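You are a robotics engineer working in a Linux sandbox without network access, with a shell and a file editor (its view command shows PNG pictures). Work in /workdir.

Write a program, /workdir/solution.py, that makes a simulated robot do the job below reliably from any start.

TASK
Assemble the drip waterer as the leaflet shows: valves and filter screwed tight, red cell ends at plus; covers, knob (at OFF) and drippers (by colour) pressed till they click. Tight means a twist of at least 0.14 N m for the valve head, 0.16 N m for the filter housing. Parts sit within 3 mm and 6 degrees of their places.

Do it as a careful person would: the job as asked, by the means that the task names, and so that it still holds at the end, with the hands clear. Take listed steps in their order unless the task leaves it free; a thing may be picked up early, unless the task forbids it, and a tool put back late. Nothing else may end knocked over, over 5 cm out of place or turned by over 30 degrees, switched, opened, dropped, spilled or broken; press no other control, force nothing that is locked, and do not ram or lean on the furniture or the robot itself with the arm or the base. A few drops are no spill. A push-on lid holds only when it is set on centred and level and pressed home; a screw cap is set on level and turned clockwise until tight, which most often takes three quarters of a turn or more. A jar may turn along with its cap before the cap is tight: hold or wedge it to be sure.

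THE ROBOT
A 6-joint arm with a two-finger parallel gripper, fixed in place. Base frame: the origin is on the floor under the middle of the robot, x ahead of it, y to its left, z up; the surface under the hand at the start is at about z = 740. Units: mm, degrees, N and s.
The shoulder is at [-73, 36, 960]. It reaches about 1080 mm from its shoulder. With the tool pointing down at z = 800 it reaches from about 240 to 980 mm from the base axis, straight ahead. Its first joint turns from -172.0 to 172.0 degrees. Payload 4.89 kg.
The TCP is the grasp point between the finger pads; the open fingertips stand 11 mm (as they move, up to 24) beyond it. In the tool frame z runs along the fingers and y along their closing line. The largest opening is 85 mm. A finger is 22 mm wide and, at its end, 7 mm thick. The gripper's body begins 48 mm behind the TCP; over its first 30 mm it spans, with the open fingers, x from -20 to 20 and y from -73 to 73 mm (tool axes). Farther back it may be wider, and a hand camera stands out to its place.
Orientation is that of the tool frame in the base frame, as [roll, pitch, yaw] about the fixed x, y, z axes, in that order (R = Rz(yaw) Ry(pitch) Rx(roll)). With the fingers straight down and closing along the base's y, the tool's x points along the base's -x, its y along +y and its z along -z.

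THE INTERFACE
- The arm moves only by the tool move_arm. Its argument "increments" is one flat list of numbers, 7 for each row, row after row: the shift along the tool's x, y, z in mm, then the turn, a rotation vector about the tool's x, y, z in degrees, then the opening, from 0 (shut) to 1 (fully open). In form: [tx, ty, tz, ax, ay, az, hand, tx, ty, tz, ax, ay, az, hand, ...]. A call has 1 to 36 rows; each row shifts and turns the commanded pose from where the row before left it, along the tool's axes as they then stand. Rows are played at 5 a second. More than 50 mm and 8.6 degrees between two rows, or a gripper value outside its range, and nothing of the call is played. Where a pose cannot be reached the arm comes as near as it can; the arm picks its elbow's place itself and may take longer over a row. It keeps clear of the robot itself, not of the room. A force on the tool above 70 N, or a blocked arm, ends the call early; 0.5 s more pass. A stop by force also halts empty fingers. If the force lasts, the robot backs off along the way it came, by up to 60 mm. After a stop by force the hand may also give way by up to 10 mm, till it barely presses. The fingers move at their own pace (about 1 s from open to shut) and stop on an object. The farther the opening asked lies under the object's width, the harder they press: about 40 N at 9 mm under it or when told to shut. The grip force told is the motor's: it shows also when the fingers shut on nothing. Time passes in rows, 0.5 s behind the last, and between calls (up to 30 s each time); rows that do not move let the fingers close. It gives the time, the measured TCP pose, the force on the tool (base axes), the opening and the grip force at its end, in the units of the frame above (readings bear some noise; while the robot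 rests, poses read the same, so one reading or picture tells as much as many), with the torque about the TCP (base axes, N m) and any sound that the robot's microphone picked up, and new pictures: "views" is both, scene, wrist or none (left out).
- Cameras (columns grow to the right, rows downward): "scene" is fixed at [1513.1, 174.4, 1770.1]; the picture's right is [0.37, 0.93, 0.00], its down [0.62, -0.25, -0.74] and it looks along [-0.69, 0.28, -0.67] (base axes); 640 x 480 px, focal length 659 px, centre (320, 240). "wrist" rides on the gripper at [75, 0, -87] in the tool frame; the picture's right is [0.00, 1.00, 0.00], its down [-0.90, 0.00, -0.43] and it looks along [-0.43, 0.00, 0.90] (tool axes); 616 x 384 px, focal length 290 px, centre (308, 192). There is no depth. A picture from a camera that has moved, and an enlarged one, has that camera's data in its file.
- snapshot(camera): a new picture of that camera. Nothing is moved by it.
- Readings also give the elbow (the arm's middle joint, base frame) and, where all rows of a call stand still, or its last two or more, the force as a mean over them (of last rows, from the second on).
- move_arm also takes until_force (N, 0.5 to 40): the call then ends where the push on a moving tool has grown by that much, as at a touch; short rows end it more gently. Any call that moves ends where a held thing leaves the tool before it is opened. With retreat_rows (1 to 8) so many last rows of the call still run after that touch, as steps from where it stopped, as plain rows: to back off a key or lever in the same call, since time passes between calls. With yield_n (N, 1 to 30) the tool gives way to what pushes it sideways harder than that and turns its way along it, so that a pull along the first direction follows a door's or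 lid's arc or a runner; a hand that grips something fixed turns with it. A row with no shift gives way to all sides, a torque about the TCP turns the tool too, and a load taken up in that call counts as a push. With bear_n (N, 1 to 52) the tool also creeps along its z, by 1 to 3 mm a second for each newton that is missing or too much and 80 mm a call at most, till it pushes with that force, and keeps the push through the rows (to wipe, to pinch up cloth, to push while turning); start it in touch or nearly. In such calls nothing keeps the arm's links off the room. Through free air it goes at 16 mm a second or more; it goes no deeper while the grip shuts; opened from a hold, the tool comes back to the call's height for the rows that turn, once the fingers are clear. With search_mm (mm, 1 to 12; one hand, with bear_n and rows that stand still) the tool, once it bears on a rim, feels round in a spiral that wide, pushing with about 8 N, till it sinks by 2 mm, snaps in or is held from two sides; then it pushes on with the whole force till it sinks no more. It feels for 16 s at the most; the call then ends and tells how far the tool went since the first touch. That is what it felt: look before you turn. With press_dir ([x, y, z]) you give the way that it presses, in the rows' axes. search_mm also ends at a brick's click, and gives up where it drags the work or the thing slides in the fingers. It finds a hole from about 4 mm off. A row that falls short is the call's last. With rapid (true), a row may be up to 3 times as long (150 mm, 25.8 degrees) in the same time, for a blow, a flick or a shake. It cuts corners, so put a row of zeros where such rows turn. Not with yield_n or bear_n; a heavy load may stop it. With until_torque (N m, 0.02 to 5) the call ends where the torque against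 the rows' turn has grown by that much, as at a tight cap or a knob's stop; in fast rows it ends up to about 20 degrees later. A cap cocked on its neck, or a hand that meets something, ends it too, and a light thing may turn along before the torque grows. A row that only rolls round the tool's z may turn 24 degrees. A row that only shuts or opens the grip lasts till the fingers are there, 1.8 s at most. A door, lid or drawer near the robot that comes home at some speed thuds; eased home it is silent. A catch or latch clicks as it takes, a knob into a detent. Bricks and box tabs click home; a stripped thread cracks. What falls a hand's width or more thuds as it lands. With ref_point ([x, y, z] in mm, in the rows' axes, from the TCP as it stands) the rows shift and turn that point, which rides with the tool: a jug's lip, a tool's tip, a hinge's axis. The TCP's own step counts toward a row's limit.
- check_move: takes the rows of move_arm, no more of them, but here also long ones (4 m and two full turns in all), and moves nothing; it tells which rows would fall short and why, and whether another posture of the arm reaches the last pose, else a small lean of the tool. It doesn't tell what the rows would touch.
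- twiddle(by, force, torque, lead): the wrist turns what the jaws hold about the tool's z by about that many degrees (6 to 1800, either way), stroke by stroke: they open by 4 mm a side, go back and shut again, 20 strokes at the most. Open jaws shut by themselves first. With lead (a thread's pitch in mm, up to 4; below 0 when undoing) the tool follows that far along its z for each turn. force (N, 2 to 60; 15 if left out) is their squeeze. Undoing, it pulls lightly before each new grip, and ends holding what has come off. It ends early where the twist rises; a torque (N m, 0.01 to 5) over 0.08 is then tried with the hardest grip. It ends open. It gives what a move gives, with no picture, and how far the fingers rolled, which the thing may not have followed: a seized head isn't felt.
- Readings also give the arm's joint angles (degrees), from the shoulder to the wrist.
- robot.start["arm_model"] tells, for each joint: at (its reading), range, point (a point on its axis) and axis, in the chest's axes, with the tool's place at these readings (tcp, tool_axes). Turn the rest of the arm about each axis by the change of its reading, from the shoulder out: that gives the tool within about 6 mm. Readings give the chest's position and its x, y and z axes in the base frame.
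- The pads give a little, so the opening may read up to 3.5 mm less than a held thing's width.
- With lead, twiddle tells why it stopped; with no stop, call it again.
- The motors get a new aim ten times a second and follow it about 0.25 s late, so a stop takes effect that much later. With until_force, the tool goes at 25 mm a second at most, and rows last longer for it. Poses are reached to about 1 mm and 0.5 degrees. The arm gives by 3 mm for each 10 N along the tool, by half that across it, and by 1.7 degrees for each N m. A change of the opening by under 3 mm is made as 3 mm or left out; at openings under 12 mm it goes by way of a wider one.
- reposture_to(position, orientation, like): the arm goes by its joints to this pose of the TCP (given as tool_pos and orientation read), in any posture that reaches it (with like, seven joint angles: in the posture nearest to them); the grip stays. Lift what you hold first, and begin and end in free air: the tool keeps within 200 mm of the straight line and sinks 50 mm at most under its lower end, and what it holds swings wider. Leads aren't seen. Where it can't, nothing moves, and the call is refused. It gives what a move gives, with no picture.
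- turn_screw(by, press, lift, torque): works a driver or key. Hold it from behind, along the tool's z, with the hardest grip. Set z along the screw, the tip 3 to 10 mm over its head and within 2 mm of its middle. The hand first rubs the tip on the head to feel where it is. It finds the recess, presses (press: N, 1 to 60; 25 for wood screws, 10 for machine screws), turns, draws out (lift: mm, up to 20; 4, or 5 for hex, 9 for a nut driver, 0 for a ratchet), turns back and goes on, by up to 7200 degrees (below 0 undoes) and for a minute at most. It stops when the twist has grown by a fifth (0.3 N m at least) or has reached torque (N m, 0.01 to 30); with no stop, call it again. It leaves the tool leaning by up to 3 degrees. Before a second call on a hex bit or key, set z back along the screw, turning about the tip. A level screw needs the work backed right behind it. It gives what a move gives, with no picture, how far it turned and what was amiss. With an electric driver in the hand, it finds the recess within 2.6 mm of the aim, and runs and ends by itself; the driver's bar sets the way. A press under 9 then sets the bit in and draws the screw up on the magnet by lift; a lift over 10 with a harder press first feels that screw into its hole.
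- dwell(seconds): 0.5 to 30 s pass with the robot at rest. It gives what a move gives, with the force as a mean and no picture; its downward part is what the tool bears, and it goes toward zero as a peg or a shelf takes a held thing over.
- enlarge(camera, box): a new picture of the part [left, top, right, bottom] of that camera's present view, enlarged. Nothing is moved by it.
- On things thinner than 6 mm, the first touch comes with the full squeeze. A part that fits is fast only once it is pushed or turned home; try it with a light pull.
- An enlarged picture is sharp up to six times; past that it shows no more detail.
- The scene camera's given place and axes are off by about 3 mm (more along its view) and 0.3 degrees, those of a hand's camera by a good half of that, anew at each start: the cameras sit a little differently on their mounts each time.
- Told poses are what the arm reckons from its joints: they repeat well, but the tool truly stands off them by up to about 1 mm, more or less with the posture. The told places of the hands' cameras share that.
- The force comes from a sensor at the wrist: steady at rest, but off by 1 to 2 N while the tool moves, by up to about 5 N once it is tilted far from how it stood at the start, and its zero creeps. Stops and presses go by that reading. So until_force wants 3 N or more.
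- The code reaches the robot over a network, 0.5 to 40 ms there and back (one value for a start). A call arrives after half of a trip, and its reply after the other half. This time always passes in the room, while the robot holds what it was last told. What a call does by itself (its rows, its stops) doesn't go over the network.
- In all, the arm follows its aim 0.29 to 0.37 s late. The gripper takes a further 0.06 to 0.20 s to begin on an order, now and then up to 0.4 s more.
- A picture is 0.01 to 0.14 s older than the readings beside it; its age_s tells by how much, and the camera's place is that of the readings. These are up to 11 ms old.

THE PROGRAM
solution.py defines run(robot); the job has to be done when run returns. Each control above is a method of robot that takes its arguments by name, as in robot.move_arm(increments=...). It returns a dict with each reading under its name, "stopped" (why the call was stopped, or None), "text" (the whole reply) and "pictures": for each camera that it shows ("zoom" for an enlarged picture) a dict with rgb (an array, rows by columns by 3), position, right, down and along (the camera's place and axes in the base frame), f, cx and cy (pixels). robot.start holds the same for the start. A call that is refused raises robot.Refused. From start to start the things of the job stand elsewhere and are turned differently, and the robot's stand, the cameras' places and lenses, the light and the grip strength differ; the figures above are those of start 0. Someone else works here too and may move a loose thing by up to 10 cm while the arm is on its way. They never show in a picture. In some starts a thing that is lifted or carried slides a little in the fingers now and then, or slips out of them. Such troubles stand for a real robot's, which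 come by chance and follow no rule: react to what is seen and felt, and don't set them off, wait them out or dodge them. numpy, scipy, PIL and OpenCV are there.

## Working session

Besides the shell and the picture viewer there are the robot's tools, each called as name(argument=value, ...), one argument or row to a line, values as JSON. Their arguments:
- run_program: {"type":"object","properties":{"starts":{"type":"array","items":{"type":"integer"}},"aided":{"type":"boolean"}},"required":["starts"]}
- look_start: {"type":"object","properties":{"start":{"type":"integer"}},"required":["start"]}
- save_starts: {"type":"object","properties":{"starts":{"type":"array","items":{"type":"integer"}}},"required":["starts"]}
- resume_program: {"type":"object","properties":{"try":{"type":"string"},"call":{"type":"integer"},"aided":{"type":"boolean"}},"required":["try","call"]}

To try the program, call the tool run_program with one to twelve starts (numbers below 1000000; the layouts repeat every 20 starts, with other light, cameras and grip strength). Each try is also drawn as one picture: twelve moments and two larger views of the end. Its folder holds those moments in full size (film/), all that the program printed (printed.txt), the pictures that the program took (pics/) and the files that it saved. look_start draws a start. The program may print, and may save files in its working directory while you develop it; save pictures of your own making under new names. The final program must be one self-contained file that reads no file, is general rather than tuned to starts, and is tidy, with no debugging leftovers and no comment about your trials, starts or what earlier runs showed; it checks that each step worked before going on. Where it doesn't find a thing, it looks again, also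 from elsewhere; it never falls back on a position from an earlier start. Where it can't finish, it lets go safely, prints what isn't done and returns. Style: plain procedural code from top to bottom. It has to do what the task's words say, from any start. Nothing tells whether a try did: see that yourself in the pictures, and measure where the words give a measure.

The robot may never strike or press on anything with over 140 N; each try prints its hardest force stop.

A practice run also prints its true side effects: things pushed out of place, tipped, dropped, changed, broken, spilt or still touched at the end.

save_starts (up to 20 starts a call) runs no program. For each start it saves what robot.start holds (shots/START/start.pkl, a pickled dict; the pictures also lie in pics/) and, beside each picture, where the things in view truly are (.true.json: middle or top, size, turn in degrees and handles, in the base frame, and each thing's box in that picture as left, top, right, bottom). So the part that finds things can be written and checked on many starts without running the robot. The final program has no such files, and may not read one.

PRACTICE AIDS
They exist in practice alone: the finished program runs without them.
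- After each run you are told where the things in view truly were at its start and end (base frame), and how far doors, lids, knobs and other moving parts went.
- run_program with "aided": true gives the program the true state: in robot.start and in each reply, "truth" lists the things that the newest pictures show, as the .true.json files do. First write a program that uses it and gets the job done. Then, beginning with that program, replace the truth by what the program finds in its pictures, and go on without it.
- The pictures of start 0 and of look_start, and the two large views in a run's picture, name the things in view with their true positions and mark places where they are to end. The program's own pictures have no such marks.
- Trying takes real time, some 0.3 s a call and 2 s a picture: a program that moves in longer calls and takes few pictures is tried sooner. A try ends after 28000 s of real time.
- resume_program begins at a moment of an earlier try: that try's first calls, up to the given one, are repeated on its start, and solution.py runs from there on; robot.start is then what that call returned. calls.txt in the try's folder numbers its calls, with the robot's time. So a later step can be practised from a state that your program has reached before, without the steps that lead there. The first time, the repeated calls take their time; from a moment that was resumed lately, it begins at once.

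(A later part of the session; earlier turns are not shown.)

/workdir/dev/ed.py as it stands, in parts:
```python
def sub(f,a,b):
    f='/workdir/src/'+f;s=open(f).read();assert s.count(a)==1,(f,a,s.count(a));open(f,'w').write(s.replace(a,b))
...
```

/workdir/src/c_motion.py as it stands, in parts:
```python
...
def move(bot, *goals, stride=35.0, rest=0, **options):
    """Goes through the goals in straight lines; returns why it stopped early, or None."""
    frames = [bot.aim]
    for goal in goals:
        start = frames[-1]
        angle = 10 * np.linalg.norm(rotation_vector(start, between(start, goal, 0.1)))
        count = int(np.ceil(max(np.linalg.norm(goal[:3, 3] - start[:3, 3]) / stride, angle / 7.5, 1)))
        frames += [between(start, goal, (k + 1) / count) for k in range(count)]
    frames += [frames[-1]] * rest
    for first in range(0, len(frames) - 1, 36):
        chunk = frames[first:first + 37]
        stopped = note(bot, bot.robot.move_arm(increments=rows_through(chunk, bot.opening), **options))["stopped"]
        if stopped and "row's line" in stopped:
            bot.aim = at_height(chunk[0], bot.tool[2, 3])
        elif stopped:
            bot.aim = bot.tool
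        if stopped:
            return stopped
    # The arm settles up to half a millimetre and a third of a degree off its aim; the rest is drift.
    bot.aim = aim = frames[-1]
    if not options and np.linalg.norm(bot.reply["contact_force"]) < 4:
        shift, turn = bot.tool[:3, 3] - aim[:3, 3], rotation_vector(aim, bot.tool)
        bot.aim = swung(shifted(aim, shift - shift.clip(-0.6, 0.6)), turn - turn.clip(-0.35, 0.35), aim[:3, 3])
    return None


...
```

```bash
cd /workdir && cat src/e_parts.py; cat dev/drop.py; cat dev/build.py
```

```text
# --------------------------------------------------------- finding a part


def floor_at(bot, place):
    """The height of the surface under a place: the plate, or midway between the table and a tray's floor."""
    u, v, _ = local(bot, place)
    return bot.base[2, 3] + (0 if abs(u + 2) < 145 and abs(v - 2) < 90 else (TRAY + TABLE) / 2)


def is_free(bot, part, frame):
    """Whether a part seen here is a loose one: neither fitted already nor a drawing on the leaflet."""
    u, v, _ = local(bot, carry(frame, part.middle))
    fitted = any(model is part.model and np.hypot(u - seat[0, 3], v - seat[1, 3]) < 12 for model, seat in bot.fitted)
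    return not fitted and not (abs(u) < 210 and v > 135)


def postures(part, step):
    """The ways that a part may come to lie, each with its middle over the origin and its lowest point at 0."""
    frames = []
    for tilt in range(0, 91 if part.reversible else 181, step):
        count = max(round(360 * np.sin(np.radians(tilt)) / step), 1)
        for yaw in np.arange(count) * 360 / count:
            for spin in range(0, 180, step) if part.symmetry == "box" else [0]:
                frame = pose(yaw=yaw, pitch=tilt) @ pose(yaw=spin)
                lowest = carry(frame, part.model.points)[:, 2].min()
                frames.append(shifted(frame, -np.r_[carry(frame, part.middle)[:2], lowest]))
    return frames


def in_stance(part, frame):
    """Whether a part stands or lies as it does in its seat."""
    return abs(frame[2, 2] - part.stance[2, 2]) < 1e-4


def settle(views, part, frame, drop, reaches, level=True):
    """Fits a part to the views, level or free to tilt; tells how well it then agrees with each of them."""
    spread = [3, 3, drop, 6] + ([] if level else [10, 10])
    numbers, support = fit(lambda x: [(view, part.model, nudged(frame, x)) for view in views],
                           np.zeros(len(spread)), spread, reaches)
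    frame = nudged(frame, numbers)
    for index, view in enumerate(views):
        points = carry(frame, outline(view, part.model, frame)[0])
        points = points[~hidden(view, points, [(part.model, frame)])]
        support[index] *= min(in_sight(view, points, []).sum() / (0.85 * len(points) + 1), 1) ** 2
    return Record(frame=frame, support=np.array(support), paint=paint_match(views[0], part.model, frame)[0],
                  views=views)


def candidates(bot, view, part, astray):
    """The likeliest places of the part in a wide view."""
    under = on_level(view, view.centre, bot.base[2, 3] + TRAY)[0]
    spots = np.array([under + (x, y, 0) for x in range(-270, 271, 45) for y in range(-270, 271, 45)])
    spots[:, 2] = [floor_at(bot, spot) for spot in spots]
    rays = spots - view.frame[:3, 3]
    steep = np.linalg.norm(rays[:, :2], axis=1) < -1.2 * rays[:, 2]
    inside = (abs(project(view, spots) - view.size / 2) < view.size / 2 + 25).all(1)
    frames = part.rests[::3] + postures(part, 45 if part.symmetry == "box" else 30) if astray else part.rests
    groups = []
    for score, frame in search(view, part.model, frames, spots[steep & inside], 22.5)[:400]:
        if score > 0.1 and is_free(bot, part, frame):
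            near = [group for group in groups
                    if np.linalg.norm(carry(frame, part.middle) - carry(group[0], part.middle)) < 12]
            if near:
                near[0].append(frame)
            elif len(groups) < 10:
                groups.append([frame])
    rated = [max((settle([view], part, frame, 2, [2.5, 1.5, 1], not astray) for frame in group[:3 if astray else 1]),
                 key=merit) for group in groups]
    rated.sort(key=merit, reverse=True)
    trace("candidates", *[np.r_[local(bot, carry(r.frame, part.middle)).round(), r.support, r.paint] for r in rated[:6]])  #DEV
    return [carry(entry.frame, part.middle) for entry in rated[:5 if astray else 3]
            if entry.support[0] > 0.25 and merit(entry) > 0.14 and is_free(bot, part, entry.frame)]


def merit(sighting):
    return sighting.support.mean() * sighting.paint


def look_closely(bot, part, place, aside):
    u, v, _ = local(bot, place)
    travel(bot, hand_pose(bot, (u + aside, v - 45, HEADROOM + 26), 90), rest=2)
    view = look(bot, place, part.radius + 36)
    view.blockers += [body for body in fitted_bodies(bot) if body[0] not in (HOUSING, PUMP_COVER)]
    return view


def recognise(bot, part, place):
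    """Looks for a part that rests in its usual stance near that place; None if it is not there."""
    view = look_closely(bot, part, place, 0)
    hits = search(view, part.model, part.rests, [np.r_[place[:2], floor_at(bot, place)]], 15)
    best = max((settle([view], part, frame, 1.5, [2.5, 1.5, 1, 0.7]) for _, frame in hits[:3]), key=merit, default=None)
    trace("recognise", *([local(bot, best.frame[:3, 3]), best.support, best.paint] if best else []))  #DEV
    return best if best and best.support[0] > 0.42 and best.paint > 0.45 else None


def study(bot, part, place):
    """Looks from two sides for a part that may lie any way, and on top of something; None if it is not there."""
    first = look_closely(bot, part, place, 0)
    second = look_closely(bot, part, place, 65 if local(bot, place)[0] < 0 else -65)
    floor = floor_at(bot, place)
    spot = on_level(first, project(first, place), floor + part.height / 2)[0]
    rated = []
    for frames, count, level in ((part.rests, 4, True), (postures(part, 18), 16, False)):
        for _, frame in search(first, part.model, frames, [np.r_[spot[:2], floor]], 15)[:count]:
            ray = first.frame[:3, 3] - carry(frame, part.middle)
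            heights = np.arange(TABLE - 2, 32) + bot.base[2, 3] - floor
            frame = slide(second, part.model, frame, np.outer(heights, ray / ray[2]))[1]
            sighting = settle([first, second], part, frame, 4, [3, 2, 1.2, 0.8, 0.7], level)
            rated.append((merit(sighting) * (1.1 if level else 1), sighting))
    rated.sort(key=lambda entry: -entry[0])
    trace("study", *[np.r_[local(bot, carry(r.frame, part.middle)).round(), np.degrees(np.arccos(r.frame[2, 2].clip(-1, 1))).round(), heading(bot.base[:3, :3].T @ r.frame[:3, 2]).round(), r.support, r.paint] for _, r in rated[:3]])  #DEV
    best = rated[0][1] if rated else None
    return best if best and best.support.mean() > 0.45 and best.paint > 0.4 else None


def find(bot, part):
    """Looks for a loose part: where it was last, on its tray, then all round, and at last in any posture."""
    set_hand(bot, 85)
    own, other = 285 * part.side, -285 * part.side
    usual = [(own, 60), (own, -90), (0, 40), (0, -110), (other, 60), (other, -90), (own * 1.5, 40), (own, 20)]
    everywhere = [(-70, -30), (70, -30), (own, -30), (0, -170), (0, 60), (own, -170), (other, -30), (other, -170),
                  (own * 1.6, 0), (other * 1.6, 0), (own, 100)]
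    stations = [(place, False) for place in usual] + [(place, True) for place in everywhere]
    if bot.last_seen is not None:
        u, v, _ = local(bot, bot.last_seen)
        stations = [(place, True) for place in [(u, v - 30)] + everywhere[:4]] + stations
    seen = []
    for (u, v), astray in stations:
        move(bot, at_height(bot.aim, max(bot.aim[2, 3], bot.base[2, 3] + HEADROOM + 25)),
             hand_pose(bot, (u, v, 175), 90), rest=2)
        places = candidates(bot, look(bot), part, astray)
        if astray and bot.last_seen is not None:
            places.sort(key=lambda place: np.linalg.norm((place - bot.last_seen)[:2]) > 130)
        for place in places:
            if astray and any(np.linalg.norm((place - other)[:2]) < 8 for other in seen):
                continue
            sighting = (study if astray else recognise)(bot, part, place)
            if sighting and is_free(bot, part, sighting.frame):
                return sighting
            seen += [place] * astray
    raise Setback("it is nowhere in sight")


# ---------------------------------------------------------- taking a part


def ground(bot, points, floor):
    """How high the waterer and its fitted parts stand under the points; elsewhere it is the floor given."""
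    places, heights = local(bot, points), np.full(len(points), floor)
    for model, seat in [(RELIEF, pose())] + bot.fitted:
        if seat[2, 2] < 0.5:
            model, seat = shape(blocks=[((-25, -7, 0), (25, 7, 7))]), pose(seat[:3, 3])
        flat, base = places[:, :2] - seat[:2, 3], bot.base[2, 3] + seat[2, 3]
        for x, y, _, top, radius in model.drums:
            heights = np.where(np.hypot(*(flat - (x, y)).T) < radius + 1, np.maximum(heights, base + top), heights)
        for low, high in model.blocks:
            over = ((flat > low[:2] - 1) & (flat < high[:2] + 1)).all(1)
            heights = np.where(over, np.maximum(heights, base + high[2]), heights)
    return heights


def clutter(view, part, frame, grip):
    """How much there is to be seen where the open fingers would come down."""
    gap = grip.width / 2
    spots = np.array([(x, side * y, 0) for x in range(-13, 14, 2) for y in np.arange(gap + 3, gap + 32, 1.5)
                      for side in (-1, 1)])
    weights = np.where(abs(spots[:, 1]) < gap + 18, 1, 0.3)
    lowest = carry(frame, part.model.points)[:, 2].min()
    spots = carry(pose(np.r_[grip.tips[:2], lowest + 5], wrist_turn(grip.tool)), spots)
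    seen = in_sight(view, spots, [(part.model, frame)])
    edges = np.linalg.norm(sample(view.maps["edges"], project(view, spots)[None])[0], axis=1)
    return np.average(np.where(seen, edges, 0.05), weights=weights)


def shape_grip(bot, part, frame, wish, endwise, shift):
    """The grip nearest to a wished attitude of the tool: across the part's axis, or endwise on its two ends.

    It goes as deep as the known surroundings allow; its depth tells how far the fingertips pass the waist.
    """
    axis = frame[:3, 2]
    height, width = part.waists[-1 if axis[2] < -0.4 else 0]
    waist, across = carry(frame, (0, 0, height)), unit(wish[:3, 1] - (wish[:3, 1] @ axis) * axis)
    if endwise:
        waist, across, width = carry(frame, part.middle), axis, part.length
    elif part.symmetry == "box":
        across = frame[:3, 1]
    across = across * np.sign(across @ wish[:3, 1] + 1e-9)
    along = unit(wish[:3, 2] - (wish[:3, 2] @ across) * across)
    tool = pose(waist)
    tool[:3, :3] = np.column_stack([np.cross(across, along), across, along])
    tool = tool @ pose((shift, 0, part.depth - fingertip(width)))
    floor = np.clip(carry(frame, part.model.points)[:, 2].min(), *(bot.base[2, 3] + np.array([TABLE, TRAY])))
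    points = carry(tool, np.vstack([underside(width + 10), underside(width)]))
    lift = max((ground(bot, points, floor) + 1 - points[:, 2]).max(), 0)
    tool = shifted(tool, (0, 0, lift))
    return Record(tool=tool, width=width, depth=part.depth - lift, tips=carry(tool, (0, 0, fingertip(width))),
                  way=(wish, endwise, shift))


def righting(part, held):
    """The tool's lean for setting down a part that is held so, and how far it is then from its usual stance."""
    x, y, z = held[:3, 2]
    rod = part.symmetry == "rod"
    if abs(y) > 0.7:
        return 0, 0 if rod else 90
    slant = np.degrees(np.arctan2(x, -z))
    lean = np.clip(-slant, *LEANS)
    if not rod and abs(slant + lean) < 22:
        return lean, 0
    lean = np.clip(np.copysign(90, slant) - slant, *LEANS)
    return lean, abs(abs(slant + lean) - 90 * rod)


def plan_grip(bot, part, sighting, seat):
    """The best grip: with room for the fingers, within reach and, if possible, fit to go straight to the seat."""
    frame, turn = sighting.frame, heading(bot.base[:3, 0])
    way, _ = outward(bot, frame[:3, 3])
    swing = wrap(heading(seat[:3, 1]) + turn - heading(frame[:3, 1]))
    grips = []
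    for yaw in range(-75, 256, 15):
        upright = pose(yaw=turn + yaw, roll=180)
        wishes = [upright] + [pose(yaw=turn + yaw, pitch=lean, roll=180) for lean in (LEANS[1], -LEANS[1])]
        wishes += [swung(upright, lean * np.cross(way, (0, 0, 1)), np.zeros(3)) for lean in (10, 18, 26)]
        for wish, endwise, shift in product(wishes, {False, abs(frame[2, 2]) < 0.6}, (0, -6, 6)):
            direct = in_stance(part, frame) and wish is upright and not endwise and not shift
            if direct and part.symmetry == "pointer":
                direct = -30 <= yaw <= 210 and -30 <= yaw + swing <= 210
            grip = shape_grip(bot, part, frame, wish, endwise, shift)
            if abs(wrap(heading(grip.tool[:3, 1]) - heading(upright[:3, 1]))) > 7.6 or abs(grip.tool[2, 1]) > 0.6 \
                    or grip.depth < 0.5 or outward(bot, carry(grip.tool, (0, 0, -250)))[1] > 5:
                continue
            grip.direct = direct
            grip.cost = clutter(sighting.views[0], part, frame, grip) + abs(yaw - 90) / 4000 + 0.1 / (grip.depth + 0.5)
            if not direct:
                grip.cost += 0.4 + righting(part, inverse(grip.tool) @ frame)[1] / 300
                grip.cost += abs(shift) / 200 + 0.3 * (1 + grip.tool[2, 2])
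            for other in bot.shunned:
                if np.linalg.norm(grip.tips - other.tips) < 20 and abs(grip.tool[:3, 1] @ other.tool[:3, 1]) > 0.8:
                    grip.cost += 0.3 + 0.5 * (np.linalg.norm(grip.tool[:3, 3] - other.tool[:3, 3]) < 4)
            grips.append(grip)
    if not grips:
        raise Setback("the fingers cannot get at it")
    best = min(grips, key=lambda grip: grip.cost)
    trace("plan", len(grips), best.direct, round(wrap(wrist_turn(best.tool) - turn)), round(np.degrees(np.arccos(-best.tool[2, 2].clip(-1, 1)))), best.way[1:], best.depth, best.cost)  #DEV
    return best


def take(bot, part, sighting, grip):
    """Looks once more from right above, closes the fingers on the part and lifts it."""
    frame = sighting.frame
    over = carry(frame, part.model.points)[:, 2].max() + 10 + hang(bot, grip.tool) - grip.tool[2, 3]
    bot.opening = min(grip.width + 10, 85)
    travel(bot, shifted(grip.tool, (0, 0, over)), rest=2)
    view = look(bot, carry(frame, part.middle), part.radius + 10)
    closer = settle(sighting.views + [view], part, frame, 3, [3, 2, 1.2, 0.8, 0.6], in_stance(part, frame))
    trace("closer", local(bot, closer.frame[:3, 3]), closer.support)  #DEV
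    if closer.support[-1] < 0.4 or np.linalg.norm(carry(closer.frame, part.middle) - carry(frame, part.middle)) > 5:
        raise Setback("it is no longer where it was seen")
    grip = shape_grip(bot, part, closer.frame, *grip.way)
    line_up(bot, shifted(grip.tool, (0, 0, over - 5)), (0, 0, 20))
    bot.shunned.append(grip)
    if lower(bot, bot.aim[2, 3] - grip.tool[2, 3], 5, stride=3):
        trace("met", bot.tool[2, 3] - grip.tool[2, 3])  #DEV
        if bot.tool[2, 3] - grip.tool[2, 3] > grip.depth - 0.5:
            raise Setback("the fingers met something")
        rise(bot, 0.7)
    set_hand(bot, 0)
    trace("grip", bot.width, bot.tool[:3, 3] - grip.tool[:3, 3], bot.reply["elbow"][2])  #DEV
    if abs(bot.width - grip.width) > 3.5:
        set_hand(bot, grip.width + 12)
        raise Setback("the grip missed")
    bot.shunned.pop()
    bot.load = Record(part=part, held=inverse(bot.tool) @ closer.frame, source=bot.tool, width=bot.width)
    rise(bot, 12, stride=8)


def put_down(bot, goal):
    """Sets the load down, with the tool at about that pose, and lets go."""
    part, width = bot.load.part, bot.load.width
    travel(bot, shifted(goal, (0, 0, 14)), stride=25)
    lower(bot, 22, 3, stride=2)
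    check_load(bot)
    bot.last_seen, bot.load = carry(bot.tool @ bot.load.held, part.middle), None
    rise(bot, 0)
    set_hand(bot, width + 10)
    rise(bot, part.length + 10, stride=15)


def set_aside(bot):
    """Sets the load on the spare place, turned as far toward its usual stance as the wrist allows."""
    part, held = bot.load.part, bot.load.held
    goal = hand_pose(bot, SPARE, 90 if abs(held[1, 2]) > 0.7 else 180, righting(part, held)[0])
    offset = carry(goal @ held, part.middle) - goal[:3, 3]
    trace("aside", righting(part, held))  #DEV
    put_down(bot, shifted(goal, (-offset[0], -offset[1], hang(bot, goal))))


def pick(bot, part, seat):
    """Finds a part and takes it with the hand upright; one that lies wrong or too far off is set aside first."""
    for _ in range(5):
        sighting = find(bot, part)
        grip = plan_grip(bot, part, sighting, seat)
        take(bot, part, sighting, grip)
        if grip.direct:
            held = bot.load.held
            facing = heading(held[:3, 1]) + 90
            if part.symmetry != "pointer":
                facing = 0 if part.symmetry == "round" else 180 * round(facing / 180)
            bot.load.held = pose(held[:3, 3] * (1, 0, 1), facing, roll=180) @ part.stance
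            return
        set_aside(bot)
    raise Setback("it does not come to rest the right way up")


def look_in_hand(bot):
    """Measures how the load sits between the fingers, where it may have slid down."""
    part, held = bot.load.part, bot.load.held
    view = look(bot, carry(bot.tool @ held, part.middle), part.radius + 12)
    pivot = pose((0, 0, 18))

    def sitting(numbers):
        return pivot @ pose(numbers[:3], 0, numbers[3]) @ inverse(pivot) @ held @ pose(yaw=numbers[4])

    spread = [0.8, 0.2, 1, 1.5, 5 if part.symmetry == "pointer" else 0.001]
    fits = [fit(lambda x: [(view, part.model, view.tool @ sitting(x))], (0, 0, slid, 0, 0), spread, [2, 1.2, 0.8, 0.6])
            for slid in (0, 2, 4, 6, 8, 10, -2, -4)]
    numbers, support = max(fits, key=lambda entry: entry[1][0] - abs(entry[0][0]) / 15 - abs(entry[0][2]) / 80)
    trace("in hand", numbers, support, held[:3, 3])  #DEV
    result = sitting(numbers)
    if abs(numbers[3]) < 2.5:
        upright = sitting(numbers * (1, 1, 1, 0, 1))
        result = shifted(upright, carry(result, part.foot) - carry(upright, part.foot))
    return result
# forced drops: after the first direct pick of chosen steps let the part fall somewhere along its way
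import zlib
_pick=pick;_install=install
def install(bot,part,seat):
    k=DEV['k']=DEV.get('k',-1)+1
    DEV.setdefault('rng',np.random.default_rng(zlib.crc32(bot.lens.rgb.tobytes()) if hasattr(bot.lens,'rgb') else DEV.get('seed',0)))
    DEV['armed']=DEV['rng'].random()<DEV.get('p',1)
    n=len(bot.fitted);ok=_install(bot,part,seat);trace('RESULT',part.name,ok)
    return True
def pick(bot,part,seat):
    _pick(bot,part,seat)
    if DEV['armed']:
        DEV['armed']=False;rng=DEV['rng']
        a=local(bot,bot.tool[:3,3]);t=rng.uniform(0.1,1);p=a+(seat[:3,3]-a)*t;p[2]=HEADROOM+hang(bot,bot.aim)
        goal=hand_pose(bot,p,90,rng.uniform(-1,1)*DEV.get('tilt',0))
        travel(bot,goal,stride=25)
        set_hand(bot,bot.width+6);move(bot,rest=8)
        bot.last_seen,bot.load=bot.tool[:3,3],None
        trace('DROP',part.name,p[:2])
        raise Setback('dropped on purpose')
import sys,glob,re,pickle,base64
src=''.join(open(f).read() for f in sorted(glob.glob('/workdir/src/*.py')))
if len(sys.argv)>1 and sys.argv[1]=='final':
    src=''.join(l for l in src.splitlines(True) if '#DEV' not in l)
else:
    opts=eval(sys.argv[1]) if len(sys.argv)>1 else {}
    if 'resume' in opts:
        run,n=opts.pop('resume');s=dict(pickle.load(open(f'/workdir/runs/{run}/states.pkl','rb'))[n,'==']);s.pop('args')
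        opts['state']=base64.b64encode(pickle.dumps(s)).decode()
    if 'script' in opts: opts['script']=open(opts['script']).read()
    src+=open('/workdir/dev/harness.py').read()+'OPTS=%r\n'%opts
open('/workdir/solution.py','w').write(src)
```

```bash
cd /workdir && cat dev/harness.py; cat dev/tr.sh; cat dev/rec.py; cat dev/ed.py; cat /tmp/t4.py; ls runs | tail -20; nproc
```

```text
# ---- development harness
import pickle, base64
DEV = {}
def trace(*a):
    np.set_printoptions(precision=2, suppress=True, linewidth=200)
    f=lambda x: round(float(x),2) if isinstance(x,(float,np.floating)) else (np.array(x) if isinstance(x,list) else x)
    DEV.setdefault('log',[]).append(' '.join(str(x) for x in [DEV.get('n',0),*[f(x) for x in a]]).replace('\n',' / '))
    if DEV.get('echo'): print(DEV['log'][-1])
    b=DEV.get('bot')
    if b is not None and hasattr(b,'base') and not a[0].startswith(' '):
        DEV.setdefault('S',{})[DEV.get('n',0),a[0]]=dict(base=b.base,lens_error=b.lens_error,gains=b.gains,mount=b.mount,shoulder=b.shoulder,aim=b.aim,opening=b.opening,width=b.width,held=b.load.held if b.load else None,name=b.load.part.name if b.load else None,lens=(b.lens.focal,b.lens.centre,b.lens.size),k=len(b.fitted),args=a[1:])
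def dev_mark(bot,name): trace('==',name,bot.reply.get('clock'))
def dev_steps(bot,steps):
    DEV['bot']=bot;k=0
    if 'state' in DEV:
        s=DEV['s']=pickle.loads(base64.b64decode(DEV['state']));k=s['k']
        bot.fitted=[(p.model,seat) for p,seat in steps[:k]]
    return [steps[i] for i in DEV.get('only',range(k,len(steps)))]
_survey=survey
def survey(bot):
    if 's' not in DEV: return _survey(bot)
    s=DEV['s']
    for a in ('base','lens_error','gains','mount','shoulder','opening'): setattr(bot,a,s[a])
    bot.lens=Record(focal=s['lens'][0],centre=s['lens'][1],size=s['lens'][2]);bot.calibrated=True
class Rec:
    def __init__(s,r):
        s.r=r;s.start=r.start;s.Refused=r.Refused;s.log=[]
        if 'state' in DEV:
            s.start=dict(r.start);s.start['pictures']=dict(wrist=r.snapshot(camera='wrist')['pictures']['wrist']);s.start.setdefault('arm_model',dict(point=[[0,0,0]]))
    def __getattr__(s,n):
        def f(**k):
            DEV['n']=DEV.get('n',0)+1
            r=getattr(s.r,n)(**k);q=dict(r)
            q['pictures']={c:{a:b for a,b in p.items() if a!='rgb'} for c,p in r.get('pictures',{}).items()}
            s.log.append((n,k,q))
            if 'heard' in r and r['heard']!='snap' or r['stopped'] and 'as much as was asked' not in r['stopped'] and 'torque asked' not in r['stopped'] and 'it sank' not in r['stopped']:
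                trace('  >>',r.get('clock'),r.get('width'),r.get('heard'),(r['stopped'] or '')[:120])
            return r
        return f
_run=run
def run(robot):
    DEV.clear();DEV.update(OPTS);R=Rec(robot)
    try:
        if 'script' in DEV: exec(DEV['script'],globals())
        _run(R)
    finally:
        pickle.dump((R.start,R.log,OPTS),open('rec.pkl','wb'));open('trace.txt','w').write('\n'.join(DEV.get('log',[]))+'\n');pickle.dump(DEV.get('S',{}),open('states.pkl','wb'))
#!/bin/bash
# usage: tr.sh RUNGLOB [exclude regex]
for d in /workdir/runs/$1; do echo "## $(basename $d)"; cut -c1-140 $d/trace.txt | grep -v "${2:-cand\|recog\|yaw\|closer\|base_here\|grip\|calib\|match}" | sed 's/  */ /g'; done
import pickle,glob,sys,numpy as np,json
from PIL import Image
sys.path.insert(0,'/workdir/dev')
from mont import mont
def load(run):
    run=glob.glob(f'/workdir/runs/{run}')[0]
    st,log,opts=pickle.load(open(run+'/rec.pkl','rb'))
    fs=sorted((f for f in glob.glob(run+'/pics/*.png') if not f.split('/')[-1].startswith('000_')),key=lambda f:(int(f.split('/')[-1].split('_')[0]),f))
    n=sum(len(r['pictures']) for _,_,r in log);fs=fs[len(fs)-n:]
    for _,k,r in log:
        for c,p in r['pictures'].items():
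            p['file']=fs.pop(0);assert c in p['file'],(c,p['file'])
    return st,log,opts
def pic(log,n):
    p=list(log[n-1][2]['pictures'].values())[0]
    if 'rgb' not in p:p['rgb']=np.array(Image.open(p['file']).convert('RGB'))
    return p
class End(BaseException):pass
class Replay:
    Refused=KeyError
    def __init__(s,st,log,stop=None):s.start=st;s.log=log;s.i=0;s.stop=stop or len(log)
    def __getattr__(s,n):
        def f(**k):
            if s.i>=s.stop:raise End()
            m,_,r=s.log[s.i];s.i+=1
            if m!=n: print('diverged at',s.i,m,n);raise End()
            if r['pictures']:pic(s.log,s.i)
            return r
        return f
if __name__=='__main__':
    ims=[];ns=[];cols=3;sc=1;gam=1
    for a in sys.argv[1:]:
        if a.startswith('c='):cols=int(a[2:])
        elif a.startswith('s='):sc=float(a[2:])
        elif a.startswith('g='):gam=float(a[2:])
        elif '_' in a: st,log,_=load(a);run=a
        else: ims.append((255*(pic(log,int(a))['rgb']/255.)**gam).astype(np.uint8));ns.append(run[4:]+' '+a)
    mont(ims,cols,'/tmp/a.png',ns,sc)
def sub(f,a,b):
    f='/workdir/src/'+f;s=open(f).read();assert s.count(a)==1,(f,a,s.count(a));open(f,'w').write(s.replace(a,b))
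def cut(f,a,b,new):
    f='/workdir/src/'+f;s=open(f).read();i=s.index(a);j=s.index(b,i) if b else len(s);open(f,'w').write(s[:i]+new+s[j:])
import sys;sys.path.insert(0,'/workdir/dev')
import time,pickle
exec(open('/workdir/dev/vis.py').read())
import subprocess;subprocess.run(['python3','/workdir/dev/build.py'])
exec(open('/workdir/solution.py').read());DEV['echo']=1
steps=leaflet();P={p.name:p for p,_ in steps}
def mkbot(s):
    return Record(base=s['base'],shoulder=s['shoulder'],fitted=[(p.model,seat) for p,seat in steps[:s['k']]],shunned=[],load=None,last_seen=None)
def nearest(S,n): return S[max((k for k in S if k[0]<=n),key=lambda k:k[0])]
if __name__=='__main__':
    st,log,_=load('019_start31');S=state('019_start31');s=dict(nearest(S,240));s['width']=85;bot=mkbot(s);part=P['pump roller']
    for n in (216,240,246):
        t=time.time();candidates(bot,VV(log,n,s),part,True);print(time.time()-t)
    vs=[VV(log,262,s),VV(log,264,dict(s,width=25))]
    look_closely=lambda *a: vs.pop(0)
    t=time.time();r=study(bot,part,carry(bot.base,(69,-49,7)));print(time.time()-t)
    t=time.time();g=plan_grip(bot,part,r,steps[8][1]);print(time.time()-t)
    mont([overlay(v,[(part.model,r.frame)]) for v in r.views],2,'/tmp/a.png',None,1)
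014_start1
014_start9
015_start21
015_start24
015_start25
015_start26
016_start21
017_start22
017_start27
019_start28
019_start29
019_start30
019_start31
019_start33
019_start34
019_start35
019_start36
019_start37
019_start38
019_start39
2
```

```bash
cd /workdir && python3 - <<'E'
import sys;sys.path.insert(0,'dev')
from ed import *
sub('c_motion.py','''        elif stopped:
            bot.aim = bot.tool
        if stopped:
            return stopped
''','''        elif stopped or "bear_n" in options:
            bot.aim = bot.tool
        if stopped or "bear_n" in options:
            return stopped
''')
E
python3 dev/build.py && python3 -m py_compile solution.py && echo ok
```

```text
ok
```

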